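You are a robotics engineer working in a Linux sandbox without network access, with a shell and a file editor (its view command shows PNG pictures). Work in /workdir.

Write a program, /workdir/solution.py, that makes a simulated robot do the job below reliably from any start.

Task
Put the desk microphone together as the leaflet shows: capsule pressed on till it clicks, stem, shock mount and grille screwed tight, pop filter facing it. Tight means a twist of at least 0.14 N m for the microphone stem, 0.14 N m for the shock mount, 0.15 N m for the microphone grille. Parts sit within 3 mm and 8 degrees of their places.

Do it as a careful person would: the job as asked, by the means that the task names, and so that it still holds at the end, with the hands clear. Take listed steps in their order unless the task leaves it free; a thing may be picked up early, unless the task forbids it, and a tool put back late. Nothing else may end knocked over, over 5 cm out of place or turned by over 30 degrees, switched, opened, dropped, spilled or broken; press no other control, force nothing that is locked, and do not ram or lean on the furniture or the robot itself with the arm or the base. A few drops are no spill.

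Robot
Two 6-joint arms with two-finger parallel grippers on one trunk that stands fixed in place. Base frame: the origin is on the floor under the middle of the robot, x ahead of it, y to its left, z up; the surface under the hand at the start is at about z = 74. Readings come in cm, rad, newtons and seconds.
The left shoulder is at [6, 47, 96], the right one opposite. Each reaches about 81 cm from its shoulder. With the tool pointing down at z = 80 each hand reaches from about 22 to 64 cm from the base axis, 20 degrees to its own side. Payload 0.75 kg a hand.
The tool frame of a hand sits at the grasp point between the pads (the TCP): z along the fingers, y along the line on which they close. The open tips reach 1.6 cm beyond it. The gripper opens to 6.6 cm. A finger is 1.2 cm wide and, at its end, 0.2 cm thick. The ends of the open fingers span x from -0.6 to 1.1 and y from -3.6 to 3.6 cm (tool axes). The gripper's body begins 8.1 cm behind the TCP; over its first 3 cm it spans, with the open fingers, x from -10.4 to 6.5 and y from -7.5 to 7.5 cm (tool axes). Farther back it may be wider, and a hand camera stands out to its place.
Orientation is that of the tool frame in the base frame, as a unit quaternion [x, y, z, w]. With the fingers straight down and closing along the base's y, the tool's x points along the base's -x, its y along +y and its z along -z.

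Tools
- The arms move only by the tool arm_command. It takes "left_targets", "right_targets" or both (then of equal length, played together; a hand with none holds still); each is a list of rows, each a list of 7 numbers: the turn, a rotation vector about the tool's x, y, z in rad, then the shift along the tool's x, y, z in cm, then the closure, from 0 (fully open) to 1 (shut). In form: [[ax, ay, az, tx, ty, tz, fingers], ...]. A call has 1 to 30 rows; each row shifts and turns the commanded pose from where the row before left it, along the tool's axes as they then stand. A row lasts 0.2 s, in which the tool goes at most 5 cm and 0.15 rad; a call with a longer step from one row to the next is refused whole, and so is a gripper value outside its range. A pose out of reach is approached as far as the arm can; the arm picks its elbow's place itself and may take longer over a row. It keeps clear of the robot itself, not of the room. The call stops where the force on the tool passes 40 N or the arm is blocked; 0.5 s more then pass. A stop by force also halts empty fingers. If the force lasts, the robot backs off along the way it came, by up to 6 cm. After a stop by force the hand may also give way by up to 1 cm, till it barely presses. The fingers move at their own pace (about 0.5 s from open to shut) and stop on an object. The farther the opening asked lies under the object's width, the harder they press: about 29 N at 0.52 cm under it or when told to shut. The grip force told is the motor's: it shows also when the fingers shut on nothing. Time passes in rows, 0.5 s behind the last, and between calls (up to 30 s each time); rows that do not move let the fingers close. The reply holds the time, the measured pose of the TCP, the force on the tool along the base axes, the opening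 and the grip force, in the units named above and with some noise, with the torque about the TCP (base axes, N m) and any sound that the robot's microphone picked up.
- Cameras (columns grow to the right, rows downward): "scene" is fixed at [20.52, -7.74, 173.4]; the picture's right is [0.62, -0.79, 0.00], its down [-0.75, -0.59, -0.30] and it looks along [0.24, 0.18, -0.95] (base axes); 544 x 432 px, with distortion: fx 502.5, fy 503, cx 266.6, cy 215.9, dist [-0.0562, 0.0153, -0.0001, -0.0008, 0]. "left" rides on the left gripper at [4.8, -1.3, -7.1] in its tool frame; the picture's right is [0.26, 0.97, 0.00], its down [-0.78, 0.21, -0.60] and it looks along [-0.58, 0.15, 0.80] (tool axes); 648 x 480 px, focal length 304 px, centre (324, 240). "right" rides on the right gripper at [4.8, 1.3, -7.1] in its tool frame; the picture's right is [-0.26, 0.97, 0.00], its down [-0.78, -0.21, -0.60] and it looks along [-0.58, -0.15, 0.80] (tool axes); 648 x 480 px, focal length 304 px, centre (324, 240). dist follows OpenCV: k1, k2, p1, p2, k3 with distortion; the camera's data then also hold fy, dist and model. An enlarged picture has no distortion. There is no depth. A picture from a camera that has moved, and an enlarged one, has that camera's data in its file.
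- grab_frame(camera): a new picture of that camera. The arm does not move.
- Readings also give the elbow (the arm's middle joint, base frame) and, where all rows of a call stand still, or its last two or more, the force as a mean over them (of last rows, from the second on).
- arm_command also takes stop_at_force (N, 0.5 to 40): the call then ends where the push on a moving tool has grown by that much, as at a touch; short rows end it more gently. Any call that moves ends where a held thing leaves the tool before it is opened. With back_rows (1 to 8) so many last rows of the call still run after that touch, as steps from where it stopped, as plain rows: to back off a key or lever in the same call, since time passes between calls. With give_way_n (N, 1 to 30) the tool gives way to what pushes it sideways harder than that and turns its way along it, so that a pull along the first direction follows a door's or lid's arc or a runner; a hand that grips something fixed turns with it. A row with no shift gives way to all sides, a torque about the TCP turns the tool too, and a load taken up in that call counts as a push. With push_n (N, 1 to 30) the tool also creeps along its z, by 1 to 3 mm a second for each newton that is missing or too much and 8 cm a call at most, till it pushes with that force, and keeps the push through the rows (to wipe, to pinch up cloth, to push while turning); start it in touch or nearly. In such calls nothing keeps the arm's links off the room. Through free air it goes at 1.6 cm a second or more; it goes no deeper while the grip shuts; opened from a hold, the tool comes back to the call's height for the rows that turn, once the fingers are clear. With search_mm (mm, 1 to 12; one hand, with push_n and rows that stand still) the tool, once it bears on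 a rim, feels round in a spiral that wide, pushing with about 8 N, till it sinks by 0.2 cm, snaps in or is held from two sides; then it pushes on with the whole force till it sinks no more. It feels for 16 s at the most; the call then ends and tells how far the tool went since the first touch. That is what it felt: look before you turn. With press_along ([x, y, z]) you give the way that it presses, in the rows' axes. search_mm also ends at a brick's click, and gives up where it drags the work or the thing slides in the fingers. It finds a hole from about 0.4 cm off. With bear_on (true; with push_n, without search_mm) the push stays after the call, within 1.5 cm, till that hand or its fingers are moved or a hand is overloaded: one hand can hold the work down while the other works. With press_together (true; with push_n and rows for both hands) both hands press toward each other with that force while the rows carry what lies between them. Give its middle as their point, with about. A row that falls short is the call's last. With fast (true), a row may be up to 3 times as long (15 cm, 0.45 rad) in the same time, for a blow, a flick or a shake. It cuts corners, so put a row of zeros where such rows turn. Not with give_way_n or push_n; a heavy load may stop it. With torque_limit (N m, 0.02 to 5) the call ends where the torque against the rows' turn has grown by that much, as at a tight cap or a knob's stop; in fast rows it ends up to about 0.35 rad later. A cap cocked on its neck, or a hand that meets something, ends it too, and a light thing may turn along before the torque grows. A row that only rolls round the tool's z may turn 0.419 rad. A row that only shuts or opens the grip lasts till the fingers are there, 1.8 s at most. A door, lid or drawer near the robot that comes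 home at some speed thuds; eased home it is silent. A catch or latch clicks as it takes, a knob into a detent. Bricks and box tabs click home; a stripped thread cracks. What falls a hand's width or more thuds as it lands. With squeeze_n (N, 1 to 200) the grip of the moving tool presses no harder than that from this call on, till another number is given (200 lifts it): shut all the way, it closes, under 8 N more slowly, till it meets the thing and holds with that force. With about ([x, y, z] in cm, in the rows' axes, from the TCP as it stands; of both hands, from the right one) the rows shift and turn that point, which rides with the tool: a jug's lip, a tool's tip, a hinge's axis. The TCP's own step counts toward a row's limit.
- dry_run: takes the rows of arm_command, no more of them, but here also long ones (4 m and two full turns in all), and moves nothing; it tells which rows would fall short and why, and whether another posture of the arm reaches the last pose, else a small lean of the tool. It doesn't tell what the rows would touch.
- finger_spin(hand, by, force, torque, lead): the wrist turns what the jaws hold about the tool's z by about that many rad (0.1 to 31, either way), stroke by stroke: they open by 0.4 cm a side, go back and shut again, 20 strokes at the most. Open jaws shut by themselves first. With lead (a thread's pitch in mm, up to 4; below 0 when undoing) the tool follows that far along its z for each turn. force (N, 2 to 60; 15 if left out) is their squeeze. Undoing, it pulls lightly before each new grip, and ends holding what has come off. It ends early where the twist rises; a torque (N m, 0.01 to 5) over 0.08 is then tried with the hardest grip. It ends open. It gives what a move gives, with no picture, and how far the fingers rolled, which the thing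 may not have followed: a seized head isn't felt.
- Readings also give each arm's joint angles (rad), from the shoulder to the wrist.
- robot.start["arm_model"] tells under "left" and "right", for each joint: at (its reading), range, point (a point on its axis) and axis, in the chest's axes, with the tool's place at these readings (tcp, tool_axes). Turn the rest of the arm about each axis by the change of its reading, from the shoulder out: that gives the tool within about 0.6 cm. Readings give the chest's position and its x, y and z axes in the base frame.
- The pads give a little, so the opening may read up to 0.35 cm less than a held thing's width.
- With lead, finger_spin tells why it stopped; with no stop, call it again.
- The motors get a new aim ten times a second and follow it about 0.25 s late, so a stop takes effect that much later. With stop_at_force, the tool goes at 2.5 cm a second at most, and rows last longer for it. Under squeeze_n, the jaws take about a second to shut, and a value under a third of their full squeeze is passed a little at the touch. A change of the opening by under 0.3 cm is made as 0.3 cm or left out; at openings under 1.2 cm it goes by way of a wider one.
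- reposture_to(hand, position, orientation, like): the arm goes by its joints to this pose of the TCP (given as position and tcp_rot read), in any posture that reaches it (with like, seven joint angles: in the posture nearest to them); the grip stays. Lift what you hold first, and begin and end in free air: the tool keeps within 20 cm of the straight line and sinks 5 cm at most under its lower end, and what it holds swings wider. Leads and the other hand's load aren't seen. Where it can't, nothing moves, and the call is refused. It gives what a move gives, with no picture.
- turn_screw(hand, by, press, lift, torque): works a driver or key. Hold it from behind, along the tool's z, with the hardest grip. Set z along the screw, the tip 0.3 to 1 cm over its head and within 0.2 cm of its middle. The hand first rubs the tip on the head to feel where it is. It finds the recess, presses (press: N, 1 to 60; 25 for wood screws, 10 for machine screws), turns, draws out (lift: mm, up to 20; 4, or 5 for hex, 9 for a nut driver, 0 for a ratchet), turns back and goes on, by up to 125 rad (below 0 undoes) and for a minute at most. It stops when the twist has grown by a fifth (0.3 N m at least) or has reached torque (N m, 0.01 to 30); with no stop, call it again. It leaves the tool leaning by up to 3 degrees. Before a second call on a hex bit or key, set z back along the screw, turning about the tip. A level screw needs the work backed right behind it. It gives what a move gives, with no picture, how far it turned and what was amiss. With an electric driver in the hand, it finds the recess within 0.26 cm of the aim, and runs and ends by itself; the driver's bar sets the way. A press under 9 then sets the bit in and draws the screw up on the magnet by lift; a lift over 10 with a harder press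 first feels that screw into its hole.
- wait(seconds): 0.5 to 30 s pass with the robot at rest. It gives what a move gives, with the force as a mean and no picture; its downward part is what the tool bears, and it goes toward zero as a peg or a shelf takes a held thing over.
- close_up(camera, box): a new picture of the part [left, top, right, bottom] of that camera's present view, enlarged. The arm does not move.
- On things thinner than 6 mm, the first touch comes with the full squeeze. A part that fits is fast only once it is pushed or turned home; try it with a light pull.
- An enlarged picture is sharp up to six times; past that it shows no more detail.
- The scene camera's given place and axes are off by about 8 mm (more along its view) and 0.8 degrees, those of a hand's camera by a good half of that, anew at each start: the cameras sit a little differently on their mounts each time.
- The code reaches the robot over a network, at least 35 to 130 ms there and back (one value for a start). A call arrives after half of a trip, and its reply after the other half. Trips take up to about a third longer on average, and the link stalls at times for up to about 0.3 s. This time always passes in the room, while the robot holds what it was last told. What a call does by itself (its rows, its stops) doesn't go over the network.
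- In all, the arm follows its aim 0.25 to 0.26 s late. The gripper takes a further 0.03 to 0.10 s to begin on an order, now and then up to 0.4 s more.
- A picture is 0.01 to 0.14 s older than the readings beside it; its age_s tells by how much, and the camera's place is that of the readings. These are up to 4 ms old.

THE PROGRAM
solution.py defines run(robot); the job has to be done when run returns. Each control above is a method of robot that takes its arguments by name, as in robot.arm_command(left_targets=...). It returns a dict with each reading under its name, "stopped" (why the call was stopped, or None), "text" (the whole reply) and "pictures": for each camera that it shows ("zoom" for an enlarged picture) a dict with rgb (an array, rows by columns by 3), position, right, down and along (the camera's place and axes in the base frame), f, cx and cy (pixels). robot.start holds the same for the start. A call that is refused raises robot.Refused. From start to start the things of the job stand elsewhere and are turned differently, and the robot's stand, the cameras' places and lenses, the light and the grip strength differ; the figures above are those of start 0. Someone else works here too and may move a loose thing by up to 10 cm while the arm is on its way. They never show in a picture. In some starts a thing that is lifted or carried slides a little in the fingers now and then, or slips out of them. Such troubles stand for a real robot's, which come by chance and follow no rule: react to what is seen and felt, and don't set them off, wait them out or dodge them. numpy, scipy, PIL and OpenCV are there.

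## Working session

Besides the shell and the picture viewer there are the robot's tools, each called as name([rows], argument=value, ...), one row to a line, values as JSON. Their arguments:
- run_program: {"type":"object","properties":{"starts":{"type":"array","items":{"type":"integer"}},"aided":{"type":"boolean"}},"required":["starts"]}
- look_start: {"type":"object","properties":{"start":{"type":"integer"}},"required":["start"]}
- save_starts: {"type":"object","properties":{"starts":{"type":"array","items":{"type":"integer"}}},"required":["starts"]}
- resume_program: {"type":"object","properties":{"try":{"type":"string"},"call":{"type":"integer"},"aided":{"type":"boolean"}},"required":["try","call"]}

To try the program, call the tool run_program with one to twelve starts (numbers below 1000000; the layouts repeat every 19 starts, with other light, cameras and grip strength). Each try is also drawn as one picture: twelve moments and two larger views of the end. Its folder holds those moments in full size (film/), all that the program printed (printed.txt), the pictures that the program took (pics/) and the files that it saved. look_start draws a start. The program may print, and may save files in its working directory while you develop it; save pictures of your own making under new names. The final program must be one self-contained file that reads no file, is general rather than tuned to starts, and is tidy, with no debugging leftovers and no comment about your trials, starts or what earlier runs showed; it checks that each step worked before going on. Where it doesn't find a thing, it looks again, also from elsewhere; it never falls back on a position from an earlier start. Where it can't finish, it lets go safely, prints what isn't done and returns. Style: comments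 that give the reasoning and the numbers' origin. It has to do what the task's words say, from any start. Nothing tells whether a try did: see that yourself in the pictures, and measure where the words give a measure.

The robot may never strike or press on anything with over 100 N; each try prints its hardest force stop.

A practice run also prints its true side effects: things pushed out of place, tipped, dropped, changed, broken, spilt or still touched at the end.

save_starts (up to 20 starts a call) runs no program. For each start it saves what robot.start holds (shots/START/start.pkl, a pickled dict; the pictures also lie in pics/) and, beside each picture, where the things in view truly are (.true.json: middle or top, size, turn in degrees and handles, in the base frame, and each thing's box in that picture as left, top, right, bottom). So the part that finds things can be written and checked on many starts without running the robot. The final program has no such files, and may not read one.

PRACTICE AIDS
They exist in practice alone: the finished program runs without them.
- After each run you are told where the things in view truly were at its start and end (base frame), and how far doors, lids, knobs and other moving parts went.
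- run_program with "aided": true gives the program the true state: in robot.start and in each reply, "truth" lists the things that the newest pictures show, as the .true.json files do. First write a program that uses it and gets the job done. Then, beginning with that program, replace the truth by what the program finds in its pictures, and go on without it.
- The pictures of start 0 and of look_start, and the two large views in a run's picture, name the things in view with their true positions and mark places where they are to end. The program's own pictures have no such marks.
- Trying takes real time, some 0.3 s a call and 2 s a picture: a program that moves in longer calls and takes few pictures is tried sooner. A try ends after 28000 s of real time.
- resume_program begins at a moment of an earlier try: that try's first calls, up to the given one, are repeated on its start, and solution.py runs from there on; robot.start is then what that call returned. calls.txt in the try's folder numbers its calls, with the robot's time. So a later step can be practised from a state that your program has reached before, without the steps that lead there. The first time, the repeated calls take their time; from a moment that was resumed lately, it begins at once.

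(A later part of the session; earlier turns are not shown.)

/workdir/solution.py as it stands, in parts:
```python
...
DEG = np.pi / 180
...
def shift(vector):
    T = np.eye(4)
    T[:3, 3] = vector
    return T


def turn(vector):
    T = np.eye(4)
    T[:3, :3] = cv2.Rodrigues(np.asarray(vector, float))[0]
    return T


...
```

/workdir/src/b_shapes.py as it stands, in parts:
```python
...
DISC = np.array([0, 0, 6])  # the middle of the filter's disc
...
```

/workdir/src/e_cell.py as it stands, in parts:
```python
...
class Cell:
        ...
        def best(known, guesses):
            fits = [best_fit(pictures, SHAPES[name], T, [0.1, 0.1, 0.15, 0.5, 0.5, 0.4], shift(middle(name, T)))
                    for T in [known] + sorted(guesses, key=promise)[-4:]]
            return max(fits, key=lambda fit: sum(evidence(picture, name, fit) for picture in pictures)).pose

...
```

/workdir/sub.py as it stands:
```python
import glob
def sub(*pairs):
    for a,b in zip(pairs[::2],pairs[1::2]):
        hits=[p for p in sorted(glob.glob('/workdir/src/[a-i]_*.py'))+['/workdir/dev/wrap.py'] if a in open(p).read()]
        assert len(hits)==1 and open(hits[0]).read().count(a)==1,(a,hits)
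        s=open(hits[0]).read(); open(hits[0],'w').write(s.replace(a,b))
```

```bash
cd /workdir; cat mk.sh; awk 'length>120 {print FILENAME": "FNR": "length}' src/*.py; wc -l src/*.py; cat dev/wrap.py | head -120
```

```text
#!/bin/bash
# mk.sh [final | RUN CALL [extra.py]]
cd /workdir; cat src/[a-i]_*.py > solution.py
if [ "$1" != final ]; then cat dev/wrap.py >> solution.py
  if [ -n "$1" ]; then echo "RESUME=('$1',$2,True)" >> solution.py; [ -n "$3" ] && cat $3 >> solution.py; else echo "RESUME=None" >> solution.py; fi
fi
python3 -c "import solution" ; rm -f log.txt
src/e_cell.py: 254: 121
    98 src/a_head.py
   191 src/b_shapes.py
   322 src/c_vision.py
   301 src/d_arm.py
   281 src/e_cell.py
   339 src/f_plan.py
   179 src/g_hand.py
   292 src/h_join.py
   210 src/i_job.py
  2213 total


# ======== DEV WRAPPER
import pickle, time, os, sys, glob, traceback, resource
np.set_printoptions(suppress=True, linewidth=220, precision=2)
LOG = open('log.txt', 'w')
class Dev: lines = set(); calls = 0; t = 0; truth = {}; fits = []; pics = []; n = 0; job = None; cpu0 = time.process_time(); t0 = time.time()
import builtins
def log(*a): builtins.print(f'{Dev.calls:4d} {Dev.t:5.0f}', *a, file=LOG, flush=True)
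NAMES={'microphone base':'base','microphone stem':'stem','shock mount':'mount','microphone body':'body','microphone capsule':'capsule','microphone grille':'grille','foam windshield':'foam','pop filter post':'post','pop filter':'filter','peg board':'board'}
def truth_pose(t):
    T = turn(UP * t['yaw'] * DEG) @ turn(Y * t['tilt'] * DEG); return placed(T, t['centre'] - T[:3, 2] * t['size'][2] / 2)
def tr(n):
    t = Dev.truth.get(n); return t and (t['centre'], t['yaw'], t['tilt'])
def err(n, T):
    t = Dev.truth.get(n)
    return None if t is None else (apply(T, UP * t['size'][2] / 2) - t['centre']).round(2)
class Proxy:
    def __init__(s, r): s.r = r; s.start = r.start; s.Refused = r.Refused
    def __getattr__(s, k):
        f = getattr(s.r, k)
        def call(**kw):
            r = f(**kw); Dev.calls += 1; Dev.t = r.get('time', Dev.t)
            if 'pictures' in r and r['pictures']:
                Dev.truth = {NAMES[t['name']]: t for t in r.get('truth') or [] if t['name'] in NAMES}; Dev.n += 1; Dev.raw = next(iter(r['pictures'].values()))['position']
            if r.get('stopped') and 'torque grew' not in r['stopped']: log('   STOP', r['stopped'][:150])
            for l in r.get('text', '').split('\n'):
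                if 'leant' in l or 'out of reach' in l or 'struck' in l: log('   NOTE', l[:170])
            if r.get('heard'): log('   HEARD', r['heard'])
            return r
        return call
def draw(pic, solids, T, size=300):
    o = (255 * (pic.smooth / 255) ** .7).astype('u1')
    uv = pic.outline(solids, T, 4 / pic.scale(T[:3, 3]))[1]
    if not len(uv): return cv2.resize(o, (size, size))
    c = (uv.min(0) + uv.max(0)) / 2; k = min(3, .75 * size / np.ptp(uv, axis=0).max().clip(1))
    o = cv2.warpAffine(o, np.c_[np.eye(2) * k, size / 2 - k * c], (size, size), flags=cv2.INTER_CUBIC)
    for u in (uv - c) * k + size / 2: cv2.circle(o, tuple((u * 16).astype(int).tolist()), 12, (255, 0, 0), -1, cv2.LINE_AA, 4)
    return o
_bf = best_fit
def best_fit(pictures, solids, guess, sigma, *a, **k):
    f = _bf(pictures, solids, guess, sigma, *a, **k); picture = pictures[0]
    if len(pictures) > 1: return f
    pass; n = next((n for n in SHAPES if SHAPES[n] is solids), 'foam' if len(solids) == 2 else 'built'); who = sys._getframe(1).f_code.co_name.replace('<genexpr>', sys._getframe(2).f_code.co_name[:4] + ('LS' if sys._getframe(1).f_locals.get('drop') else 'L' if max(sigma[:2]) > .1 else ''))
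    d = difference(guess, f.pose); m = 'base' if n == 'built' else n; tag = f'{Dev.calls:04d}_{who}_{n}'
    log(f'   {who} {n} q{f.quality:.2f} l{f.length:.0f} d', (d[:3] / DEG).round(1), d[3:], 'err', err(m, f.pose), 'tilt', Dev.truth.get(m, {}).get('tilt'), 'pic', Dev.n)
    os.makedirs('fits', exist_ok=True); im = draw(picture, solids, f.pose); cv2.putText(im, f'{tag} {f.quality:.2f}', (3, 12), 0, .42, (255, 255, 0), 1, cv2.LINE_AA); cv2.imwrite(f'fits/{tag}.jpg', im[..., ::-1])
    pickle.dump(dict(raw=Dev.raw, n=Dev.n, f=picture.focal, c=picture.centre, pose=picture.pose, name=n, guess=guess, sigma=sigma, a=a, k=k, fit=f.pose, truth=Dev.truth, fast=list(Dev.job.fast),
        blockers=[(next(((m, i) for m in SHAPES for i, x in enumerate(SHAPES[m]) if x is s), None) or ('finger', ([x for _, x in FINGERS] + GRIPPER).index(s)), T) for s, T in picture.blockers]), open(f'fits/{tag}.pkl', 'wb'))
    return f
def desc(w):
    T = w.pose @ w.grasp.tool; return f"{w.arm.side[0]} lean{np.degrees(np.arcsin(-T[2,0])):.0f} c{w.cost:.1f} at{w.pose[:3,3].round(1)} q{w.arm.chain.angles(T).round(1)}"
def checkpoint(job, tag):
    if not (tag == 'explored' or SAVE): return
    r = job.robot; job.robot = job.left.robot = job.right.robot = None
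    job.left.picture = job.right.picture = None; F = job.calibration.fingers; job.calibration.fingers = {}
    class P(pickle.Pickler):
        def reducer_override(s, o):
            return (str, ('@' + o.__name__,)) if False else NotImplemented
        def persistent_id(s, o): return o.__name__ if isinstance(o, type) and globals().get(o.__name__) is o and o.__module__ == __name__ else None
    P(open(f'state_{Dev.calls}.pkl', 'wb')).dump(job); job.robot = job.left.robot = job.right.robot = r; job.calibration.fingers = F
    log('CHECKPOINT', tag, f'cpu {time.process_time()-Dev.cpu0:.0f} real {time.time()-Dev.t0:.0f} mem {resource.getrusage(0).ru_maxrss>>10}')
def hook(cls, name, before=None, after=None):
    f = getattr(cls, name, None)
    if f is None: return
    def g(self, *a, **k):
        if before: before(self, *a, **k)
        r = f(self, *a, **k)
        if after: after(self, r, *a, **k)
        return r
    setattr(cls, name, g)
def show_poses(j, *a, **k):
    j.robot.grab_frame(camera='scene') if AIDED else 0
    log('poses', *[f'{n}{j.poses[n][:2,3].round()}{"" if j.poses[n][2,2]>.9 else "L"}:{err(n, j.poses[n])}' for n in j.poses], 'others', len(j.others))
AIDED = False; SAVE = False
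hook(Job, 'calibrate', after=lambda j, r, *a: log('calibrated', len(j.calibration.sightings), 'rms', j.calibration.misfit(np.r_[j.left.errors, j.right.errors, j.calibration.change])[:6*len(j.calibration.sightings)].std().round(2), *[(a.errors[:6] / DEG).round(1) for a in j.arms], err('base', j.calibration.base())))
hook(Job, 'explore', after=lambda j, r: (show_poses(j), checkpoint(j, 'explored')))
hook(Job, 'survey', before=lambda j, *a: checkpoint(j, 'survey'), after=show_poses)
hook(Job, 'choose_site', after=lambda j, r: log('site', apply(j.site, STUD)))
hook(Job, 'grip', before=lambda j, n, w: (checkpoint(j, 'grip ' + n), log('GRIP', n, desc(w))), after=lambda j, r, n, w: log('   gap', w.arm.read('finger_gap')))
hook(Job, 'put', before=lambda j, w: log('PUT', desc(w)))
hook(Job, 'insert', before=lambda j, n, w: log('INSERT', n, desc(w)))
hook(Job, 'fasten', before=lambda j, n: (checkpoint(j, 'fasten ' + n)))
hook(Job, 'tap', after=lambda j, r, arm, goal, spot, rim, deep: log('   tap', spot[:2], 'at', (arm.pose - goal)[:3, 3], 'F', arm.read('force')))
hook(Job, 'let_go', before=lambda j, arm, *a: log('   let go', arm.side, arm.load, arm.load and (arm.pose @ arm.held)[:3, 3], 'F', arm.read('force')))
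TW = []
hook(Arm, 'lower', after=lambda a, r, goal, deepest, give=.25: (give != .25 or a.gap == 0 and not a.load) and log('   lowered', round(r, 2), 'of', round(deepest, 2), 'F', a.read('force')))
hook(Job, 'close_at', after=lambda j, r, arm, T, n, w: n in j.built and n != 'base' and log('   close', n, apply(inverse(arm.pose), middle(n, j.poses[n]))))
hook(Job, 'outlook', after=lambda j, r, arm, T: log('   outlook', round(float((r - T)[:3, 3] @ T[:3, 1]), 1), round(float(norm((r - T)[:3, 3])), 1)))
hook(Job, 'examine', before=lambda j, n: log('   examine', n, middle(n, j.poses[n])), after=lambda j, r, n: log('   stance', n, *([round(np.degrees(np.arccos(np.clip(j.poses[n][2, 2], -1, 1)))), err(n, j.poses[n])] if n in j.poses else ['REFUTED']), tr(n)))
hook(Job, 'is_there', after=lambda j, r, p, n: log('   there', n, r))
hook(Job, 'straighten', before=lambda j, n: log('STRAIGHTEN'))
hook(Job, 'twist', after=lambda j, r, arm: TW.append(round(float(r), 2)))
hook(Job, 'stroke', after=lambda j, r, arm: (log('   stroke', r, f'end {-np.dot(arm.read("wrist_torque"), arm.pose[:3, 2]):.2f} roll {arm.q[5]:.2f} gap', arm.read('finger_gap'), arm.pose[:3, 3], 'F', arm.read('force'), TW), TW.clear()))
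hook(Job, 'recover', before=lambda j, *a: log('TROUBLE', *a))
def print(*a, **k):
    import builtins
    e = sys.exc_info()[1]
    if e is not None and not isinstance(e, Trouble): log('Error', traceback.format_exc()[-900:])
    builtins.print(*a, **k)
_init = Trouble.__init__
def _trouble(s, *a): _init(s, *a); log('!! trouble:', *a)
Trouble.__init__ = _trouble
hook(Job, '__init__', after=lambda j, r, robot: setattr(Dev, 'job', j))
_run = run
def run(robot):
    global AIDED
    AIDED = 'truth' in robot.start
    proxy = Proxy(robot)
    try:
        if RESUME:
            class U(pickle.Unpickler):
                def persistent_load(s, n): return globals()[n]
            f = f'/workdir/runs/{RESUME[0]}/state_{RESUME[1]}.pkl'; exact = os.path.exists(f)
            job = Dev.job = U(open(f if exact else min(glob.glob(f'/workdir/runs/{RESUME[0]}/state_*.pkl'), key=lambda f: int(f.split('_')[-1][:-4])), 'rb')).load(); Dev.calls = RESUME[1]; AIDED = RESUME[2]; job.explored = True
            job.robot = job.left.robot = job.right.robot = proxy; job.doubt = 0.01, 0.17
            if not exact:
                for a in job.arms: a.readings = robot.start; a.forget_slack()
            resumed(job)
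        else:
```

```bash
cd /workdir; sed -n 225,281p src/e_cell.py; sed -n 120,140p dev/wrap.py; ls runs | tail -5
```

```text
                # A standing part scores 0.55 and more. A fallen one may score less, but is then examined anyway.
                if score > (0.25 if fallen and name in ORDER else 0.45) and apart and name not in self.poses:
                    self.poses[name] = T

    def examine(self, name):
        """Find from three sides how a part lies, which may be any way, or that it isn't there."""
        guess = self.poses[name]
        place = middle(name, guess)
        arm = min(self.arms, key=lambda arm: abs(norm((place - arm.chain.shoulder)[:2]) - 55))
        self.use(arm)
        pictures = [picture.behind(self.pieces([name])) for aside, lean in ((-25, 50), (0, 15), (25, 50))
                    for picture in self.view(arm, place, aside, lean, distance=26)]
        pictures = [picture for picture in pictures if picture.shows(name, guess)]
        if not pictures:
            if self.is_refuted(name, guess):
                del self.poses[name]
            return

        def promise(T):
            return sum(evidence(picture, name, refined(picture, name, best_match(picture, name, T, 1.5)[1], 0.05)[1])
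                       for picture in pictures)

        def best(known, guesses):
            fits = [best_fit(pictures, SHAPES[name], T, [0.1, 0.1, 0.15, 0.5, 0.5, 0.4], shift(middle(name, T)))
                    for T in [known] + sorted(guesses, key=promise)[-4:]]
            return max(fits, key=lambda fit: sum(evidence(picture, name, fit) for picture in pictures)).pose

        pose = best(guess, [self.lifted(name, resting(name, place, *stance)) for stance in stances(name, True)])
        if name == "filter":  # a disc that is propped on something fits alike whichever way the foot points
            pose = best(pose, [pose @ shift(DISC) @ turn(Y * angle) @ shift(-DISC) for angle in np.arange(40) * 9 * DEG])
        self.poses[name] = pose
        if np.mean([refined(picture, name, self.poses[name])[0] for picture in pictures]) < self.convincing:
            self.refuted += [(name, guess), (name, self.poses.pop(name))]

    def outside_parts(self, points):
        """Which points lie more than 1.5 cm beside every known part, seen from above."""
        skins = np.concatenate([apply(T, SKIN[name]) for name, T in self.poses.items()])
        return KDTree(skins[:, :2]).query(points[:, :2])[0] > 1.5

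    def chart(self, pictures):
        """Map what else stands about: a cell holds something up to where a picture sees the table through it."""
        voxels = CELLS[:, None] + UP * np.arange(0.5, 28)[:, None]
        free, taken = np.zeros((2, *voxels.shape[:2]))
        for picture in pictures:
            known = picture.mask(self.pieces() + picture.blockers) > 0
            pixels, scale = picture.project(voxels), picture.scale(voxels)
            inside = picture.inside(pixels)
            free += inside & (picture.lookup(distance_transform_edt(picture.bare & ~known), pixels) > 0.5 * scale)
            taken += (inside & ~picture.lookup(picture.bare, pixels)
                      & (picture.lookup(distance_transform_edt(~known), pixels) > scale))
        solid = np.cumprod(free <= 0.1 * taken, 1) > 0
        solid &= (solid & (taken > 0))[:, :3].any(1)[:, None]
        solid &= self.outside_parts(CELLS)[:, None]
        # What has other things behind it is carved too little; nothing stands free that is much taller than wide.
        solid = solid.reshape(64, 93, -1)
        solid &= np.arange(28) < 4.5 + 3.5 * distance_transform_edt(solid[..., 0])[..., None]
        self.others = voxels[(solid & ~binary_erosion(solid, border_value=1)).reshape(free.shape)]
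        else:
            _run(proxy)
    except BaseException:
        log(traceback.format_exc()[-1500:])
    log('END', Dev.job.fast, f'cpu {time.process_time()-Dev.cpu0:.0f} real {time.time()-Dev.t0:.0f} mem {resource.getrusage(0).ru_maxrss>>10}')
def resumed(job): job.persist()
def restore(job, last, off, loose=True):
    "fast up to last, poses from the truth plus the calibration's offset"
    job.robot.grab_frame(camera='scene'); off = np.r_[off, 0]; P = {n: shift(off) @ truth_pose(t) for n, t in Dev.truth.items()}
    old = job.poses['base']; base = levelled('base', P['base']); base = min((base, base @ turn(UP * np.pi)), key=lambda T: norm(apply(T, STUD)[:2] - P['stem'][:2, 3]) if last != 'base' else -T[:3, 0] @ old[:3, 0])
    job.fast = ['base', *ORDER][:['base', *ORDER].index(last) + 1]; job.built = job.fast.copy(); job.carried = set(job.fast[1:])
    job.poses |= {n: P[n] for n in ROUND if n in P and loose}; job.poses |= {n: base @ BUILT[n] for n in job.fast}; job.spot = apply(base, STUD)
    for a in job.arms: a.look()
def show(job, n, tag=''): job.robot.grab_frame(camera='scene'); log('RESULT', tag, n, tr(n), 'body', tr('body'))
hook(Job, 'rake', before=lambda j, n: log('RAKE', n, middle(n, j.poses[n]), tr(n), [x if np.ndim(x) < 2 else x[:3, 2:].T.ravel() for x in j.raking(n)[1:]]))
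076_start62
076_start63
076_start64
076_start65
076_start66
```

```bash
cd /workdir; cat src/i_job.py
```

```text
# ---------------------------------------------------------------- the job

class Job(Fitter):
    """The steps in their order, and what is done when one fails."""

    explored = False

    def calibrate(self):
        """Look at the base from ten sides and rolls with each hand; returns those pictures, truly placed.

        Only its stud and peg tell the base's ends apart, and from afar these may have been hidden.
        """
        calibration = self.calibration = Calibration(self.arms, levelled("base", self.poses["base"]))
        shots, ends, votes = [], (np.eye(4), turn(UP * np.pi)), np.zeros(2)
        for arm in self.arms:
            self.use(arm)
            pictures, count = [], 0
            for k, roll in enumerate((0, 70, 140, 100, 30, -40, -110, -140, -70, 0)):
                view = (0, 25, -25)[k % 3], (20, 45)[k % 2], roll, (26, 32, 32, 26)[k % 4]
                for picture in self.view(arm, calibration.base()[:3, 3], *view):
                    span = 0.24 if count == 0 else 0.12 if count < 4 else 0.04  # the aim gets surer with each view
                    guess = sighted(picture, SHAPES["base"], calibration.base(), span)
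                    fits = [Fit([picture], SHAPES["base"], guess @ end, [0.15] * 3 + [3] * 3, 0.7) for end in ends]
                    fit, end = max(zip(fits, ends), key=lambda one: one[0].quality)
                    pictures.append(picture)
                    shots.append((arm, arm.q - arm.errors[:6], picture))
                    if fit.quality > 0.5:
                        calibration.add_base(arm, picture, fit.pose @ end, fit.information)
                        votes += [fit.quality for fit in fits]
                        count += 1
            if count < 6:
                raise Trouble(f"the {arm.side} hand doesn't see the base well enough")
            calibration.add_fingers(arm, pictures)
        for arm, q, picture in shots:
            T = arm.chain.tool(q + arm.errors[:6])
            picture.pose, picture.blockers = T @ arm.on_mount(arm.errors), finger_pieces(T, OPEN)
        self.poses["base"] = calibration.base() @ ends[votes.argmax()]
        return [picture for _, _, picture in shots]

    def search(self, names, pictures):
        """Find those of these parts that are missing, from more and more sides. They may have fallen over."""
        for aside in (None, None, 25, -25):
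            missing = [name for name in names if name not in self.poses]
            if missing and aside:
                pictures[1:1] = self.sweep(aside)
            self.identify(missing, pictures[:9], fallen=True)
            for name in missing:
                if self.on_table(name):
                    self.missed[name][:] = 0
                    self.examine(name)

    def unpack_rack(self):
        if "rack" in self.poses:
            rack = self.poses.pop("rack")
            self.poses |= {name: rack @ T for name, T in RACKED.items()}

    def require(self, names):
        for name in names:
            if name not in self.poses:
                self.refuted.clear()  # a look that failed may have been wrong, or too strict
                self.convincing = max(0.25, self.convincing - 0.05)
                raise Trouble(f"the {name} is nowhere to be seen")

    def explore(self):
        """Find the base, calibrate the arms on it, then find the other parts and map what else stands about."""
        self.poses, before = {}, self.overview()
        self.search(["base"], [before])
        self.require(["base"])
        pictures, scene, base = self.calibrate(), self.overview(), self.poses["base"]
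        # The scene camera is given to 0.8 degrees and 0.8 cm, and worse along its view.
        seen = best_fit([scene], SHAPES["base"], base, [0.014] * 3 + [0.8, 0.8, 1.5], scene.pose).pose
        if scene.changes(before)[scene.mask([(SHAPES["base"][0], seen)]) > 0].mean() > 0.06:
            raise Trouble("the base has been moved during the calibration")
        self.scene = scene.pose = base @ inverse(seen) @ scene.pose
        self.doubt = 0.01, 0.17
        pictures = [scene] + self.sweep() + pictures
        self.identify(["rack", *ROUND], pictures)
        self.unpack_rack()
        self.search(["board", *ORDER], pictures)
        self.chart(pictures)
        self.at_first = scene, scene.mask(self.pieces())
        self.explored = True

    def is_there(self, picture, name):
        """An empty seat has edges much like the part's. So the part counts as there only if the microphone's
        outline lies more on edges, and less off them, with the part than without it."""
        picture, base, scores = picture.behind(self.pieces(self.built + [name])), self.poses["base"], []
        for names in (self.built, self.built + [name]):
            solids = [solid.moved(inverse(base) @ self.poses[other]) for other in names for solid in SHAPES[other]]
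            fit = Fit([picture], solids, base, [0.003] * 3 + [0.05] * 3, 0.1)
            scores.append((fit.quality - 0.5) * fit.length)
        return scores[1] > scores[0] + 1

    def check_seat(self, name):
        """Look from the side whether the part is on its seat, askew on it, or not there."""
        for arm, aside in ((self.right, -25), (self.left, 0), (self.right, 25)):
            self.use(arm)
            home = self.poses[name] = seat(name, self.poses)
            pictures = self.view(arm, middle(name, home), aside, 45, distance=26)
            del self.poses[name]
            for picture in pictures:
                seated = False
                with contextlib.suppress(Trouble):
                    seated = self.inspect(picture, name)
                if name in self.poses and self.is_there(picture, name):
                    self.built += [name] * seated
                    return
                self.poses.pop(name, None)

    def survey(self):
        """Check on every part, and search for those that are not where they were."""
        pictures = [self.overview()] + self.sweep()
        for name in [name for name in self.poses if name not in self.built[1:]]:
            score, pose = self.judge(name, self.poses[name], pictures)
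            doubtful = score < 0.3 or norm(middle(name, pose) - middle(name, self.poses[name])) > 1.2
            if self.on_table(name) and (doubtful or name == self.touched):  # it may have toppled on the spot
                self.examine(name)
            elif doubtful:
                del self.poses[name]
        self.poses = {name: T for name, T in self.poses.items() if name not in self.built[1:]}
        self.search(["base"], pictures)
        self.require(["base"])
        while self.fast[-1] in ("body", "foam", "post", "filter"):  # these only rest on their seats
            self.fast.pop()
        self.built = self.fast.copy()
        self.poses |= {name: self.poses["base"] @ BUILT[name] for name in self.built}
        for name in ORDER[len(self.fast) - 1:]:
            if name in self.carried and SEATS[name].support in self.built and not self.on_table(name):
                self.check_seat(name)
        self.identify(["board" if RACKED.keys() & self.poses.keys() else "rack"], pictures)
        self.unpack_rack()
        self.search(ORDER, pictures)
        self.others = self.others[self.outside_parts(self.others)]

    def prepare(self, name):
        """Have the microphone where the hands can do this step, and the part where one hold takes it to its seat."""
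        if (self.spot is None or norm((self.site - self.poses["base"])[:2, 3]) > 3
                or name not in self.built and cheapest(self.seatings(name, self.onward(name)))[0] == np.inf):
            self.choose_site()
            self.arrange([])
            self.slide()
            self.arrange([])
        if name not in self.built and self.carriage(name)[0] >= 10:
            self.arrange([name])

    def work(self):
        self.require(ORDER)
        for name in ORDER[len(self.fast) - 1:]:
            for _ in range(4):
                with contextlib.suppress(Askew):  # then the part is simply taken off and put on again
                    if name == "foam" and name not in self.built and not self.on_table(name):
                        self.straighten(name)
                    self.prepare(name)
                    if name not in self.built:
                        _, pick, put = self.carriage(name)
                        self.take(name, pick)
                        with self.blaming(self.misled, name, put):
                            self.insert(name, put)
                    self.fasten(name)
                    break
                self.recover()
            else:
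                raise Trouble(f"the {name} doesn't sit straight")
        self.use(None)

    def unload(self, arm):
        """Set the load down on a free spot, in whatever stance the present hold allows, or else where it is."""
        name = arm.load
        spots = self.spots(name, arm.pose[:3, 3])
        ways = (self.holds(name, resting(name, spot, *stance)).way(arm.way.key)
                for some in (spots[:12], spots[12::3]) for stance in stances(name, True)[::3] for spot in some)
        try:
            self.put(next(way for way in ways if way.cost < np.inf))
        except (Trouble, StopIteration):
            if arm.load and arm.read("finger_gap") > 0.3:
                arm.lower(arm.pose, arm.pose[2, 3] - TABLE)

    def recover(self):
        """Get both hands empty and clear, whatever they were doing."""
        for arm in reversed(self.arms):
            if arm.load and arm.read("finger_gap") > 0.3:
                self.unload(arm)
            if abs(arm.q - self.homes[arm]).max() > 0.1:
                self.let_go(arm, opening(arm.read("finger_gap")))
        self.use(None)
        for arm in self.arms:
            arm.fingers(OPEN)

    def persist(self):
        """After any trouble, let go, look at everything again and go on from what is found."""
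        for attempt in range(20):
            try:
                if attempt:
                    self.recover()
                if not self.explored:
                    self.explore()
                elif attempt:
                    self.survey()
                return self.work()
            except Exception as trouble:  # also a refused call, or a picture in which nothing can be fitted
                print(f"Looking again: {trouble}.")
            self.recover()
        print("Not done:", ", ".join(name for name in ORDER if name not in self.fast) or "taking the hands away")


def run(robot):
    Job(robot).persist()
```

```bash
cd /workdir; python3 - <<'E'
from sub import sub
sub('''            pose = best(pose, [pose @ shift(DISC) @ turn(Y * angle) @ shift(-DISC) for angle in np.arange(40) * 9 * DEG])
''','''            spins = [turn(Y * angle * DEG) for angle in range(0, 360, 9)]
            pose = best(pose, [pose @ shift(DISC) @ spin @ shift(-DISC) for spin in spins])
''')
E
awk 'length>120 {print FILENAME": "FNR": "length}' src/*.py; cp -r src tmp/src_077; ./mk.sh; tail -3 solution.py
```

```text
def show(job, n, tag=''): job.robot.grab_frame(camera='scene'); log('RESULT', tag, n, tr(n), 'body', tr('body'))
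hook(Job, 'rake', before=lambda j, n: log('RAKE', n, middle(n, j.poses[n]), tr(n), [x if np.ndim(x) < 2 else x[:3, 2:].T.ravel() for x in j.raking(n)[1:]]))
RESUME=None
```

run_program(starts=[67,68,69,70,71,72], aided=false)

```text
start 67: the program ran to its end; ended at 2392 s after 1674 calls; force stops 0; side effects: none; picture: runs/077_start67/film.png
truly, at the start (base frame, cm): microphone base middle [52.1, 10.1, 75.6], turned -90.0 degrees; microphone body middle [37.2, 28.1, 78.6], turned -22.0 degrees; foam windshield middle [47.3, -10.2, 76.8], turned 128.0 degrees; pop filter post middle [57.2, -6.4, 81.0], turned -80.0 degrees; pop filter middle [58.7, -14.7, 80.2], turned -80.0 degrees; microphone stem middle [47.3, 26.3, 75.2], turned -63.0 degrees; shock mount middle [37.4, 19.3, 76.2], turned 102.0 degrees; microphone capsule middle [40.9, 9.3, 74.9], turned 27.0 degrees; microphone grille middle [40.2, 3.5, 76.2], turned 155.0 degrees; red sign letter middle [42.5, 36.0, 77.6], turned -98.0 degrees; peg board middle [58.1, -11.3, 75.2], turned -80.0 degrees; pink sign letter middle [43.0, 45.5, 77.6], turned -75.0 degrees
truly, at the end (base frame, cm): microphone base middle [35.2, -2.4, 75.6], turned -100.0 degrees; microphone body middle [36.8, -2.7, 86.1], turned -106.0 degrees; foam windshield middle [36.8, -2.8, 92.4], turned 111.0 degrees; pop filter post middle [30.4, -1.5, 81.1], turned -101.0 degrees; pop filter middle [30.3, -1.6, 90.5], turned 79.0 degrees; microphone stem middle [36.9, -2.7, 78.5], turned 9.0 degrees; shock mount middle [36.9, -2.7, 82.1], turned -3.0 degrees; pink sign letter middle [43.0, 45.5, 77.6], turned -75.0 degrees; purple sign letter middle [42.5, 55.0, 77.6], turned -102.0 degrees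; red sign letter middle [42.5, 36.0, 77.6], turned -98.0 degrees; orange sign letter middle [43.0, 64.5, 77.6], turned 80.0 degrees; wooden grip middle [48.0, -56.0, 77.7], turned -90.0 degrees; sign rail middle [53.0, 55.0, 75.5], turned -90.0 degrees; blue sign letter middle [42.5, 74.0, 77.6], turned -80.0 degrees; grey sign letter middle [63.0, 50.0, 77.6], turned -85.0 degrees
Looking again: the capsule is not where it was expected.
Looking again: the filter doesn't find its seat.

start 68: the program ran to its end; ended at 1803 s after 1267 calls; force stops 0; side effects: none; picture: runs/077_start68/film.png
truly, at the start (base frame, cm): microphone base middle [54.7, -9.8, 75.6], turned 91.0 degrees; microphone body middle [46.2, 2.0, 78.6], turned 11.0 degrees; foam windshield middle [34.0, -18.2, 76.8], turned -131.0 degrees; pop filter post middle [60.1, -23.4, 81.0], turned -76.0 degrees; pop filter middle [62.2, -31.6, 80.2], turned -76.0 degrees; microphone stem middle [52.6, 8.5, 75.2], turned -49.0 degrees; shock mount middle [40.6, 10.5, 76.2], turned -43.0 degrees; microphone capsule middle [38.6, 3.3, 74.9], turned -41.0 degrees; microphone grille middle [39.0, -10.2, 76.2], turned 8.0 degrees; red sign letter middle [42.5, 21.0, 77.6], turned -98.0 degrees; peg board middle [61.4, -28.2, 75.2], turned -76.0 degrees; pink sign letter middle [43.0, 30.5, 77.6], turned -75.0 degrees
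truly, at the end (base frame, cm): microphone base middle [41.2, -17.8, 75.6], turned 106.0 degrees; microphone body middle [39.6, -18.3, 86.1], turned -2.0 degrees; foam windshield middle [39.6, -18.3, 92.4], turned -103.0 degrees; pop filter post middle [45.9, -16.4, 81.1], turned 18.0 degrees; pop filter middle [45.9, -16.4, 90.5], turned -74.0 degrees; microphone stem middle [39.6, -18.3, 78.5], turned -165.0 degrees; shock mount middle [39.6, -18.3, 82.1], turned -112.0 degrees; orange sign letter middle [43.0, 49.5, 77.6], turned 80.0 degrees; purple sign letter middle [42.5, 40.0, 77.6], turned -102.0 degrees; blue sign letter middle [42.5, 59.0, 77.6], turned -80.0 degrees; pink sign letter middle [43.0, 30.5, 77.6], turned -75.0 degrees; wooden grip middle [48.0, -71.0, 77.7], turned -90.0 degrees; sign rail middle [53.0, 40.0, 75.5], turned -90.0 degrees; red sign letter middle [42.5, 21.0, 77.6], turned -98.0 degrees; yellow sign letter middle [63.5, 45.0, 77.6], turned -78.0 degrees; teal sign letter middle [63.0, 55.0, 77.6], turned -105.0 degrees
Looking again: the fingers don't get to the stem.
Looking again: the post is not in the fingers.

start 69: the program ran to its end; ended at 1571 s after 1105 calls; force stops 0; side effects: none; picture: runs/077_start69/film.png
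truly, at the start (base frame, cm): microphone base middle [52.4, -1.7, 75.6], turned -13.0 degrees; microphone body middle [54.3, 17.0, 78.6], turned 165.0 degrees; foam windshield middle [36.6, -7.3, 76.8], turned 99.0 degrees; pop filter post middle [56.2, -19.1, 81.0], turned -56.0 degrees; pop filter middle [60.9, -26.2, 80.2], turned -56.0 degrees; microphone stem middle [39.8, 6.0, 75.2], turned -153.0 degrees; shock mount middle [33.0, 15.3, 76.2], turned 11.0 degrees; microphone capsule middle [55.7, 9.4, 74.9], turned 122.0 degrees; microphone grille middle [47.5, -21.5, 76.2], turned 141.0 degrees; red sign letter middle [42.5, 26.0, 77.6], turned -98.0 degrees; pink sign letter middle [43.0, 35.5, 77.6], turned -75.0 degrees; peg board middle [58.9, -23.3, 75.2], turned -56.0 degrees; green sign letter middle [63.5, 30.0, 77.6], turned 105.0 degrees; purple sign letter middle [42.5, 45.0, 77.6], turned -102.0 degrees
truly, at the end (base frame, cm): microphone base middle [39.3, -11.9, 75.6], turned -11.0 degrees; microphone body middle [39.6, -10.3, 86.1], turned 100.0 degrees; foam windshield middle [39.6, -10.3, 92.4], turned 84.0 degrees; pop filter post middle [38.3, -16.8, 81.1], turned -11.0 degrees; pop filter middle [38.3, -16.8, 90.5], turned -11.0 degrees; shock mount middle [39.6, -10.3, 82.1], turned -100.0 degrees; microphone grille middle [39.6, -10.3, 91.6], turned 128.0 degrees; purple sign letter middle [42.5, 45.0, 77.6], turned -102.0 degrees; orange sign letter middle [43.0, 54.5, 77.6], turned 80.0 degrees; pink sign letter middle [43.0, 35.5, 77.6], turned -75.0 degrees; blue sign letter middle [42.5, 64.0, 77.6], turned -80.0 degrees; red sign letter middle [42.5, 26.0, 77.6], turned -98.0 degrees; sign rail middle [53.0, 45.0, 75.5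], turned -90.0 degrees; wooden grip middle [48.0, -66.0, 77.7], turned -90.0 degrees; grey sign letter middle [63.0, 40.0, 77.6], turned -85.0 degrees; yellow sign letter middle [63.5, 50.0, 77.6], turned -78.0 degrees

start 70: the program ran to its end; ended at 2374 s after 1566 calls; force stops 0; side effects: none; picture: runs/077_start70/film.png
truly, at the start (base frame, cm): microphone base middle [59.6, 8.0, 75.6], turned -156.0 degrees; microphone body middle [45.6, 23.5, 78.6], turned -24.0 degrees; foam windshield middle [44.1, -12.1, 76.8], turned 78.0 degrees; pop filter post middle [60.5, -12.6, 81.0], turned -84.0 degrees; pop filter middle [61.4, -21.1, 80.2], turned -84.0 degrees; microphone stem middle [57.4, 20.8, 75.2], turned -91.0 degrees; shock mount middle [30.5, 4.9, 76.2], turned 18.0 degrees; microphone capsule middle [41.4, 3.4, 74.9], turned 114.0 degrees; microphone grille middle [39.3, 10.9, 76.2], turned -112.0 degrees; red sign letter middle [42.5, 31.0, 77.6], turned -98.0 degrees; pink sign letter middle [43.0, 40.5, 77.6], turned -75.0 degrees; peg board middle [61.0, -17.6, 75.2], turned -84.0 degrees
truly, at the end (base frame, cm): microphone base middle [41.1, -13.6, 75.6], turned 161.0 degrees; microphone body middle [40.6, -15.2, 86.1], turned -165.0 degrees; foam windshield middle [40.6, -15.2, 92.4], turned 77.0 degrees; pop filter post middle [42.7, -8.9, 81.1], turned 162.0 degrees; pop filter middle [42.6, -8.9, 90.5], turned 161.0 degrees; microphone stem middle [40.6, -15.2, 78.5], turned -10.0 degrees; shock mount middle [40.6, -15.2, 82.1], turned -22.0 degrees; microphone grille middle [40.6, -15.2, 91.6], turned 174.0 degrees; pink sign letter middle [43.0, 40.5, 77.6], turned -75.0 degrees; purple sign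 letter middle [42.5, 50.0, 77.6], turned -102.0 degrees; orange sign letter middle [43.0, 59.5, 77.6], turned 80.0 degrees; red sign letter middle [42.5, 31.0, 77.6], turned -98.0 degrees; wooden grip middle [48.0, -61.0, 77.7], turned -90.0 degrees; blue sign letter middle [42.5, 69.0, 77.6], turned -80.0 degrees; sign rail middle [53.0, 50.0, 75.5], turned -90.0 degrees; grey sign letter middle [63.0, 45.0, 77.6], turned -85.0 degrees
Looking again: the grille is not where it was expected.
Looking again: the grille doesn't find its seat.

start 71: the program ran to its end; ended at 1784 s after 1214 calls; force stops 0; side effects: none; picture: runs/077_start71/film.png
truly, at the start (base frame, cm): microphone base middle [58.5, 5.2, 75.6], turned 93.0 degrees; microphone body middle [34.2, 19.5, 78.6], turned 167.0 degrees; foam windshield middle [30.6, 3.4, 76.8], turned -75.0 degrees; pop filter post middle [52.2, -14.6, 81.0], turned -85.0 degrees; pop filter middle [53.0, -23.0, 80.2], turned -85.0 degrees; microphone stem middle [52.9, -5.2, 75.2], turned -24.0 degrees; shock mount middle [42.3, 0.8, 76.2], turned -94.0 degrees; microphone capsule middle [61.2, -4.8, 74.9], turned -174.0 degrees; microphone grille middle [58.4, 23.9, 76.2], turned -113.0 degrees; peg board middle [52.7, -19.6, 75.2], turned -85.0 degrees; red sign letter middle [42.5, 31.0, 77.6], turned -98.0 degrees; pink sign letter middle [43.0, 40.5, 77.6], turned -75.0 degrees
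truly, at the end (base frame, cm): microphone base middle [35.4, -6.0, 75.6], turned 99.0 degrees; microphone body middle [33.8, -6.3, 86.1], turned 169.0 degrees; foam windshield middle [33.7, -6.2, 92.4], turned -74.0 degrees; pop filter post middle [40.3, -5.2, 81.1], turned 100.0 degrees; pop filter middle [40.3, -5.2, 90.5], turned -81.0 degrees; microphone stem middle [33.8, -6.2, 78.5], turned -13.0 degrees; shock mount middle [33.8, -6.2, 82.1], turned -103.0 degrees; microphone capsule middle [33.8, -6.3, 90.9], turned -102.0 degrees; microphone grille middle [33.8, -6.3, 91.6], turned 165.0 degrees; pink sign letter middle [43.0, 40.5, 77.6], turned -75.0 degrees; purple sign letter middle [42.5, 50.0, 77.6], turned -102.0 degrees; orange sign letter middle [43.0, 59.5, 77.6], turned 80.0 degrees; red sign letter middle [42.5, 31.0, 77.6], turned -98.0 degrees; blue sign letter middle [42.5, 69.0, 77.6], turned -80.0 degrees; sign rail middle [53.0, 50.0, 75.5], turned -90.0 degrees; grey sign letter middle [63.0, 45.0, 77.6], turned -85.0 degrees
truly, parts that move: light switch rocker turns from -7 (shut) to 7 (open) degrees: 7 at the start, 7 to 7 on the way, 7 at the end
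Looking again: the left hand was stopped on its way.

start 72: the program ran to its end; ended at 1518 s after 1034 calls; force stops 0; side effects: none; picture: runs/077_start72/film.png
truly, at the start (base frame, cm): microphone base middle [53.8, -2.3, 75.6], turned 59.0 degrees; microphone body middle [56.9, 13.2, 78.6], turned 46.0 degrees; foam windshield middle [44.7, -23.3, 76.8], turned -133.0 degrees; pop filter post middle [59.8, -18.3, 81.0], turned -90.0 degrees; pop filter middle [59.8, -26.8, 80.2], turned -90.0 degrees; microphone stem middle [36.8, 0.6, 75.2], turned 140.0 degrees; shock mount middle [43.3, 15.4, 76.2], turned 105.0 degrees; microphone capsule middle [40.1, 7.6, 74.9], turned -5.0 degrees; microphone grille middle [40.3, -9.4, 76.2], turned 116.0 degrees; red sign letter middle [42.5, 26.0, 77.6], turned -98.0 degrees; pink sign letter middle [43.0, 35.5, 77.6], turned -75.0 degrees; peg board middle [59.8, -23.3, 75.2], turned -90.0 degrees
truly, at the end (base frame, cm): microphone base middle [41.3, -8.2, 75.6], turned 89.0 degrees; microphone body middle [39.6, -8.2, 86.1], turned 15.0 degrees; foam windshield middle [39.6, -8.3, 92.4], turned -112.0 degrees; pop filter middle [46.2, -8.3, 90.5], turned -92.0 degrees; shock mount middle [39.7, -8.2, 82.1], turned 22.0 degrees; microphone grille middle [39.6, -8.2, 91.6], turned 123.0 degrees; purple sign letter middle [42.5, 45.0, 77.6], turned -102.0 degrees; orange sign letter middle [43.0, 54.5, 77.6], turned 80.0 degrees; pink sign letter middle [43.0, 35.5, 77.6], turned -75.0 degrees; red sign letter middle [42.5, 26.0, 77.6], turned -98.0 degrees; wooden grip middle [48.0, -66.0, 77.7], turned -90.0 degrees; sign rail middle [53.0, 45.0, 75.5], turned -90.0 degrees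; grey sign letter middle [63.0, 40.0, 77.6], turned -85.0 degrees; yellow sign letter middle [63.5, 50.0, 77.6], turned -78.0 degrees
```

```bash
cd /workdir; cat sum.sh; sh sum.sh 077 40 170
```

```text
# sum.sh RUNPREFIX : troubles and ends
for d in runs/$1*; do echo "== $d"; grep -a "trouble\|END\|Error\|STOP\|NOTE\|HEARD" $d/log.txt | grep -v "HEARD snap\|except (" | cut -c1-${3:-150} | head -${2:-14}; done
== runs/077_start67
 120   275 !! trouble: the capsule is not where it was expected
1099  1690    STOP stopped in row 1 (right hand): the held thing left the tool; the commanded pose is now the measured one
1251  1872 !! trouble: the filter sits askew
1467  2103 !! trouble: the filter doesn't find its seat
1674  2392 END ['base', 'stem', 'mount', 'body', 'capsule', 'grille', 'foam', 'post', 'filter'] cpu 457 real 2113 mem 495
== runs/077_start68
 103   246    STOP stopped in row 1 (right hand): the held thing left the tool; the commanded pose is now the measured one
 285   488 !! trouble: the fingers don't get to the stem
1017  1471    STOP stopped in row 1 (right hand): the held thing left the tool; the commanded pose is now the measured one
1071  1533    STOP stopped in row 1 (right hand): the held thing left the tool; the commanded pose is now the measured one
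1072  1533 !! trouble: the post is not in the fingers
1267  1803 END ['base', 'stem', 'mount', 'body', 'capsule', 'grille', 'foam', 'post', 'filter'] cpu 330 real 1560 mem 607
== runs/077_start69
  98   218    STOP stopped in row 1 (right hand): the held thing left the tool; the commanded pose is now the measured one
 935  1358    STOP stopped in row 1 (right hand): the held thing left the tool; the commanded pose is now the measured one
 971  1399 !! trouble: the foam sits askew
1105  1571 END ['base', 'stem', 'mount', 'body', 'capsule', 'grille', 'foam', 'post', 'filter'] cpu 262 real 1388 mem 558
== runs/077_start70
  96   220    STOP stopped in row 1 (right hand): the held thing left the tool; the commanded pose is now the measured one
 783  1209 !! trouble: the grille is not where it was expected
 905  1409 !! trouble: the grille has slid in the fingers
 955  1468 !! trouble: the grille has slid in the fingers
1092  1637 !! trouble: the grille doesn't find its seat
1133  1706 !! trouble: the grille is not on its seat
1137  1723 !! trouble: the grille is not on its seat
1401  2159    STOP stopped in row 1 (right hand): the held thing left the tool; the commanded pose is now the measured one
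1566  2374 END ['base', 'stem', 'mount', 'body', 'capsule', 'grille', 'foam', 'post', 'filter'] cpu 421 real 2091 mem 532
== runs/077_start71
  92   207    STOP stopped in row 1 (left hand): the held thing left the tool; the commanded pose is now the measured one
 664   978    STOP stopped in row 7 (left hand): the held thing left the tool; the commanded pose is now the measured one
 664   978 !! trouble: the left hand was stopped on its way
 705  1060 !! trouble: the body is not on its seat
 709  1073 !! trouble: the body is not on its seat
 713  1087 !! trouble: the body is not on its seat
1085  1604    STOP stopped in row 1 (left hand): the held thing left the tool; the commanded pose is now the measured one
1214  1784 END ['base', 'stem', 'mount', 'body', 'capsule', 'grille', 'foam', 'post', 'filter'] cpu 317 real 1538 mem 502
== runs/077_start72
1034  1518 END ['base', 'stem', 'mount', 'body', 'capsule', 'grille', 'foam', 'post', 'filter'] cpu 252 real 1332 mem 534
```

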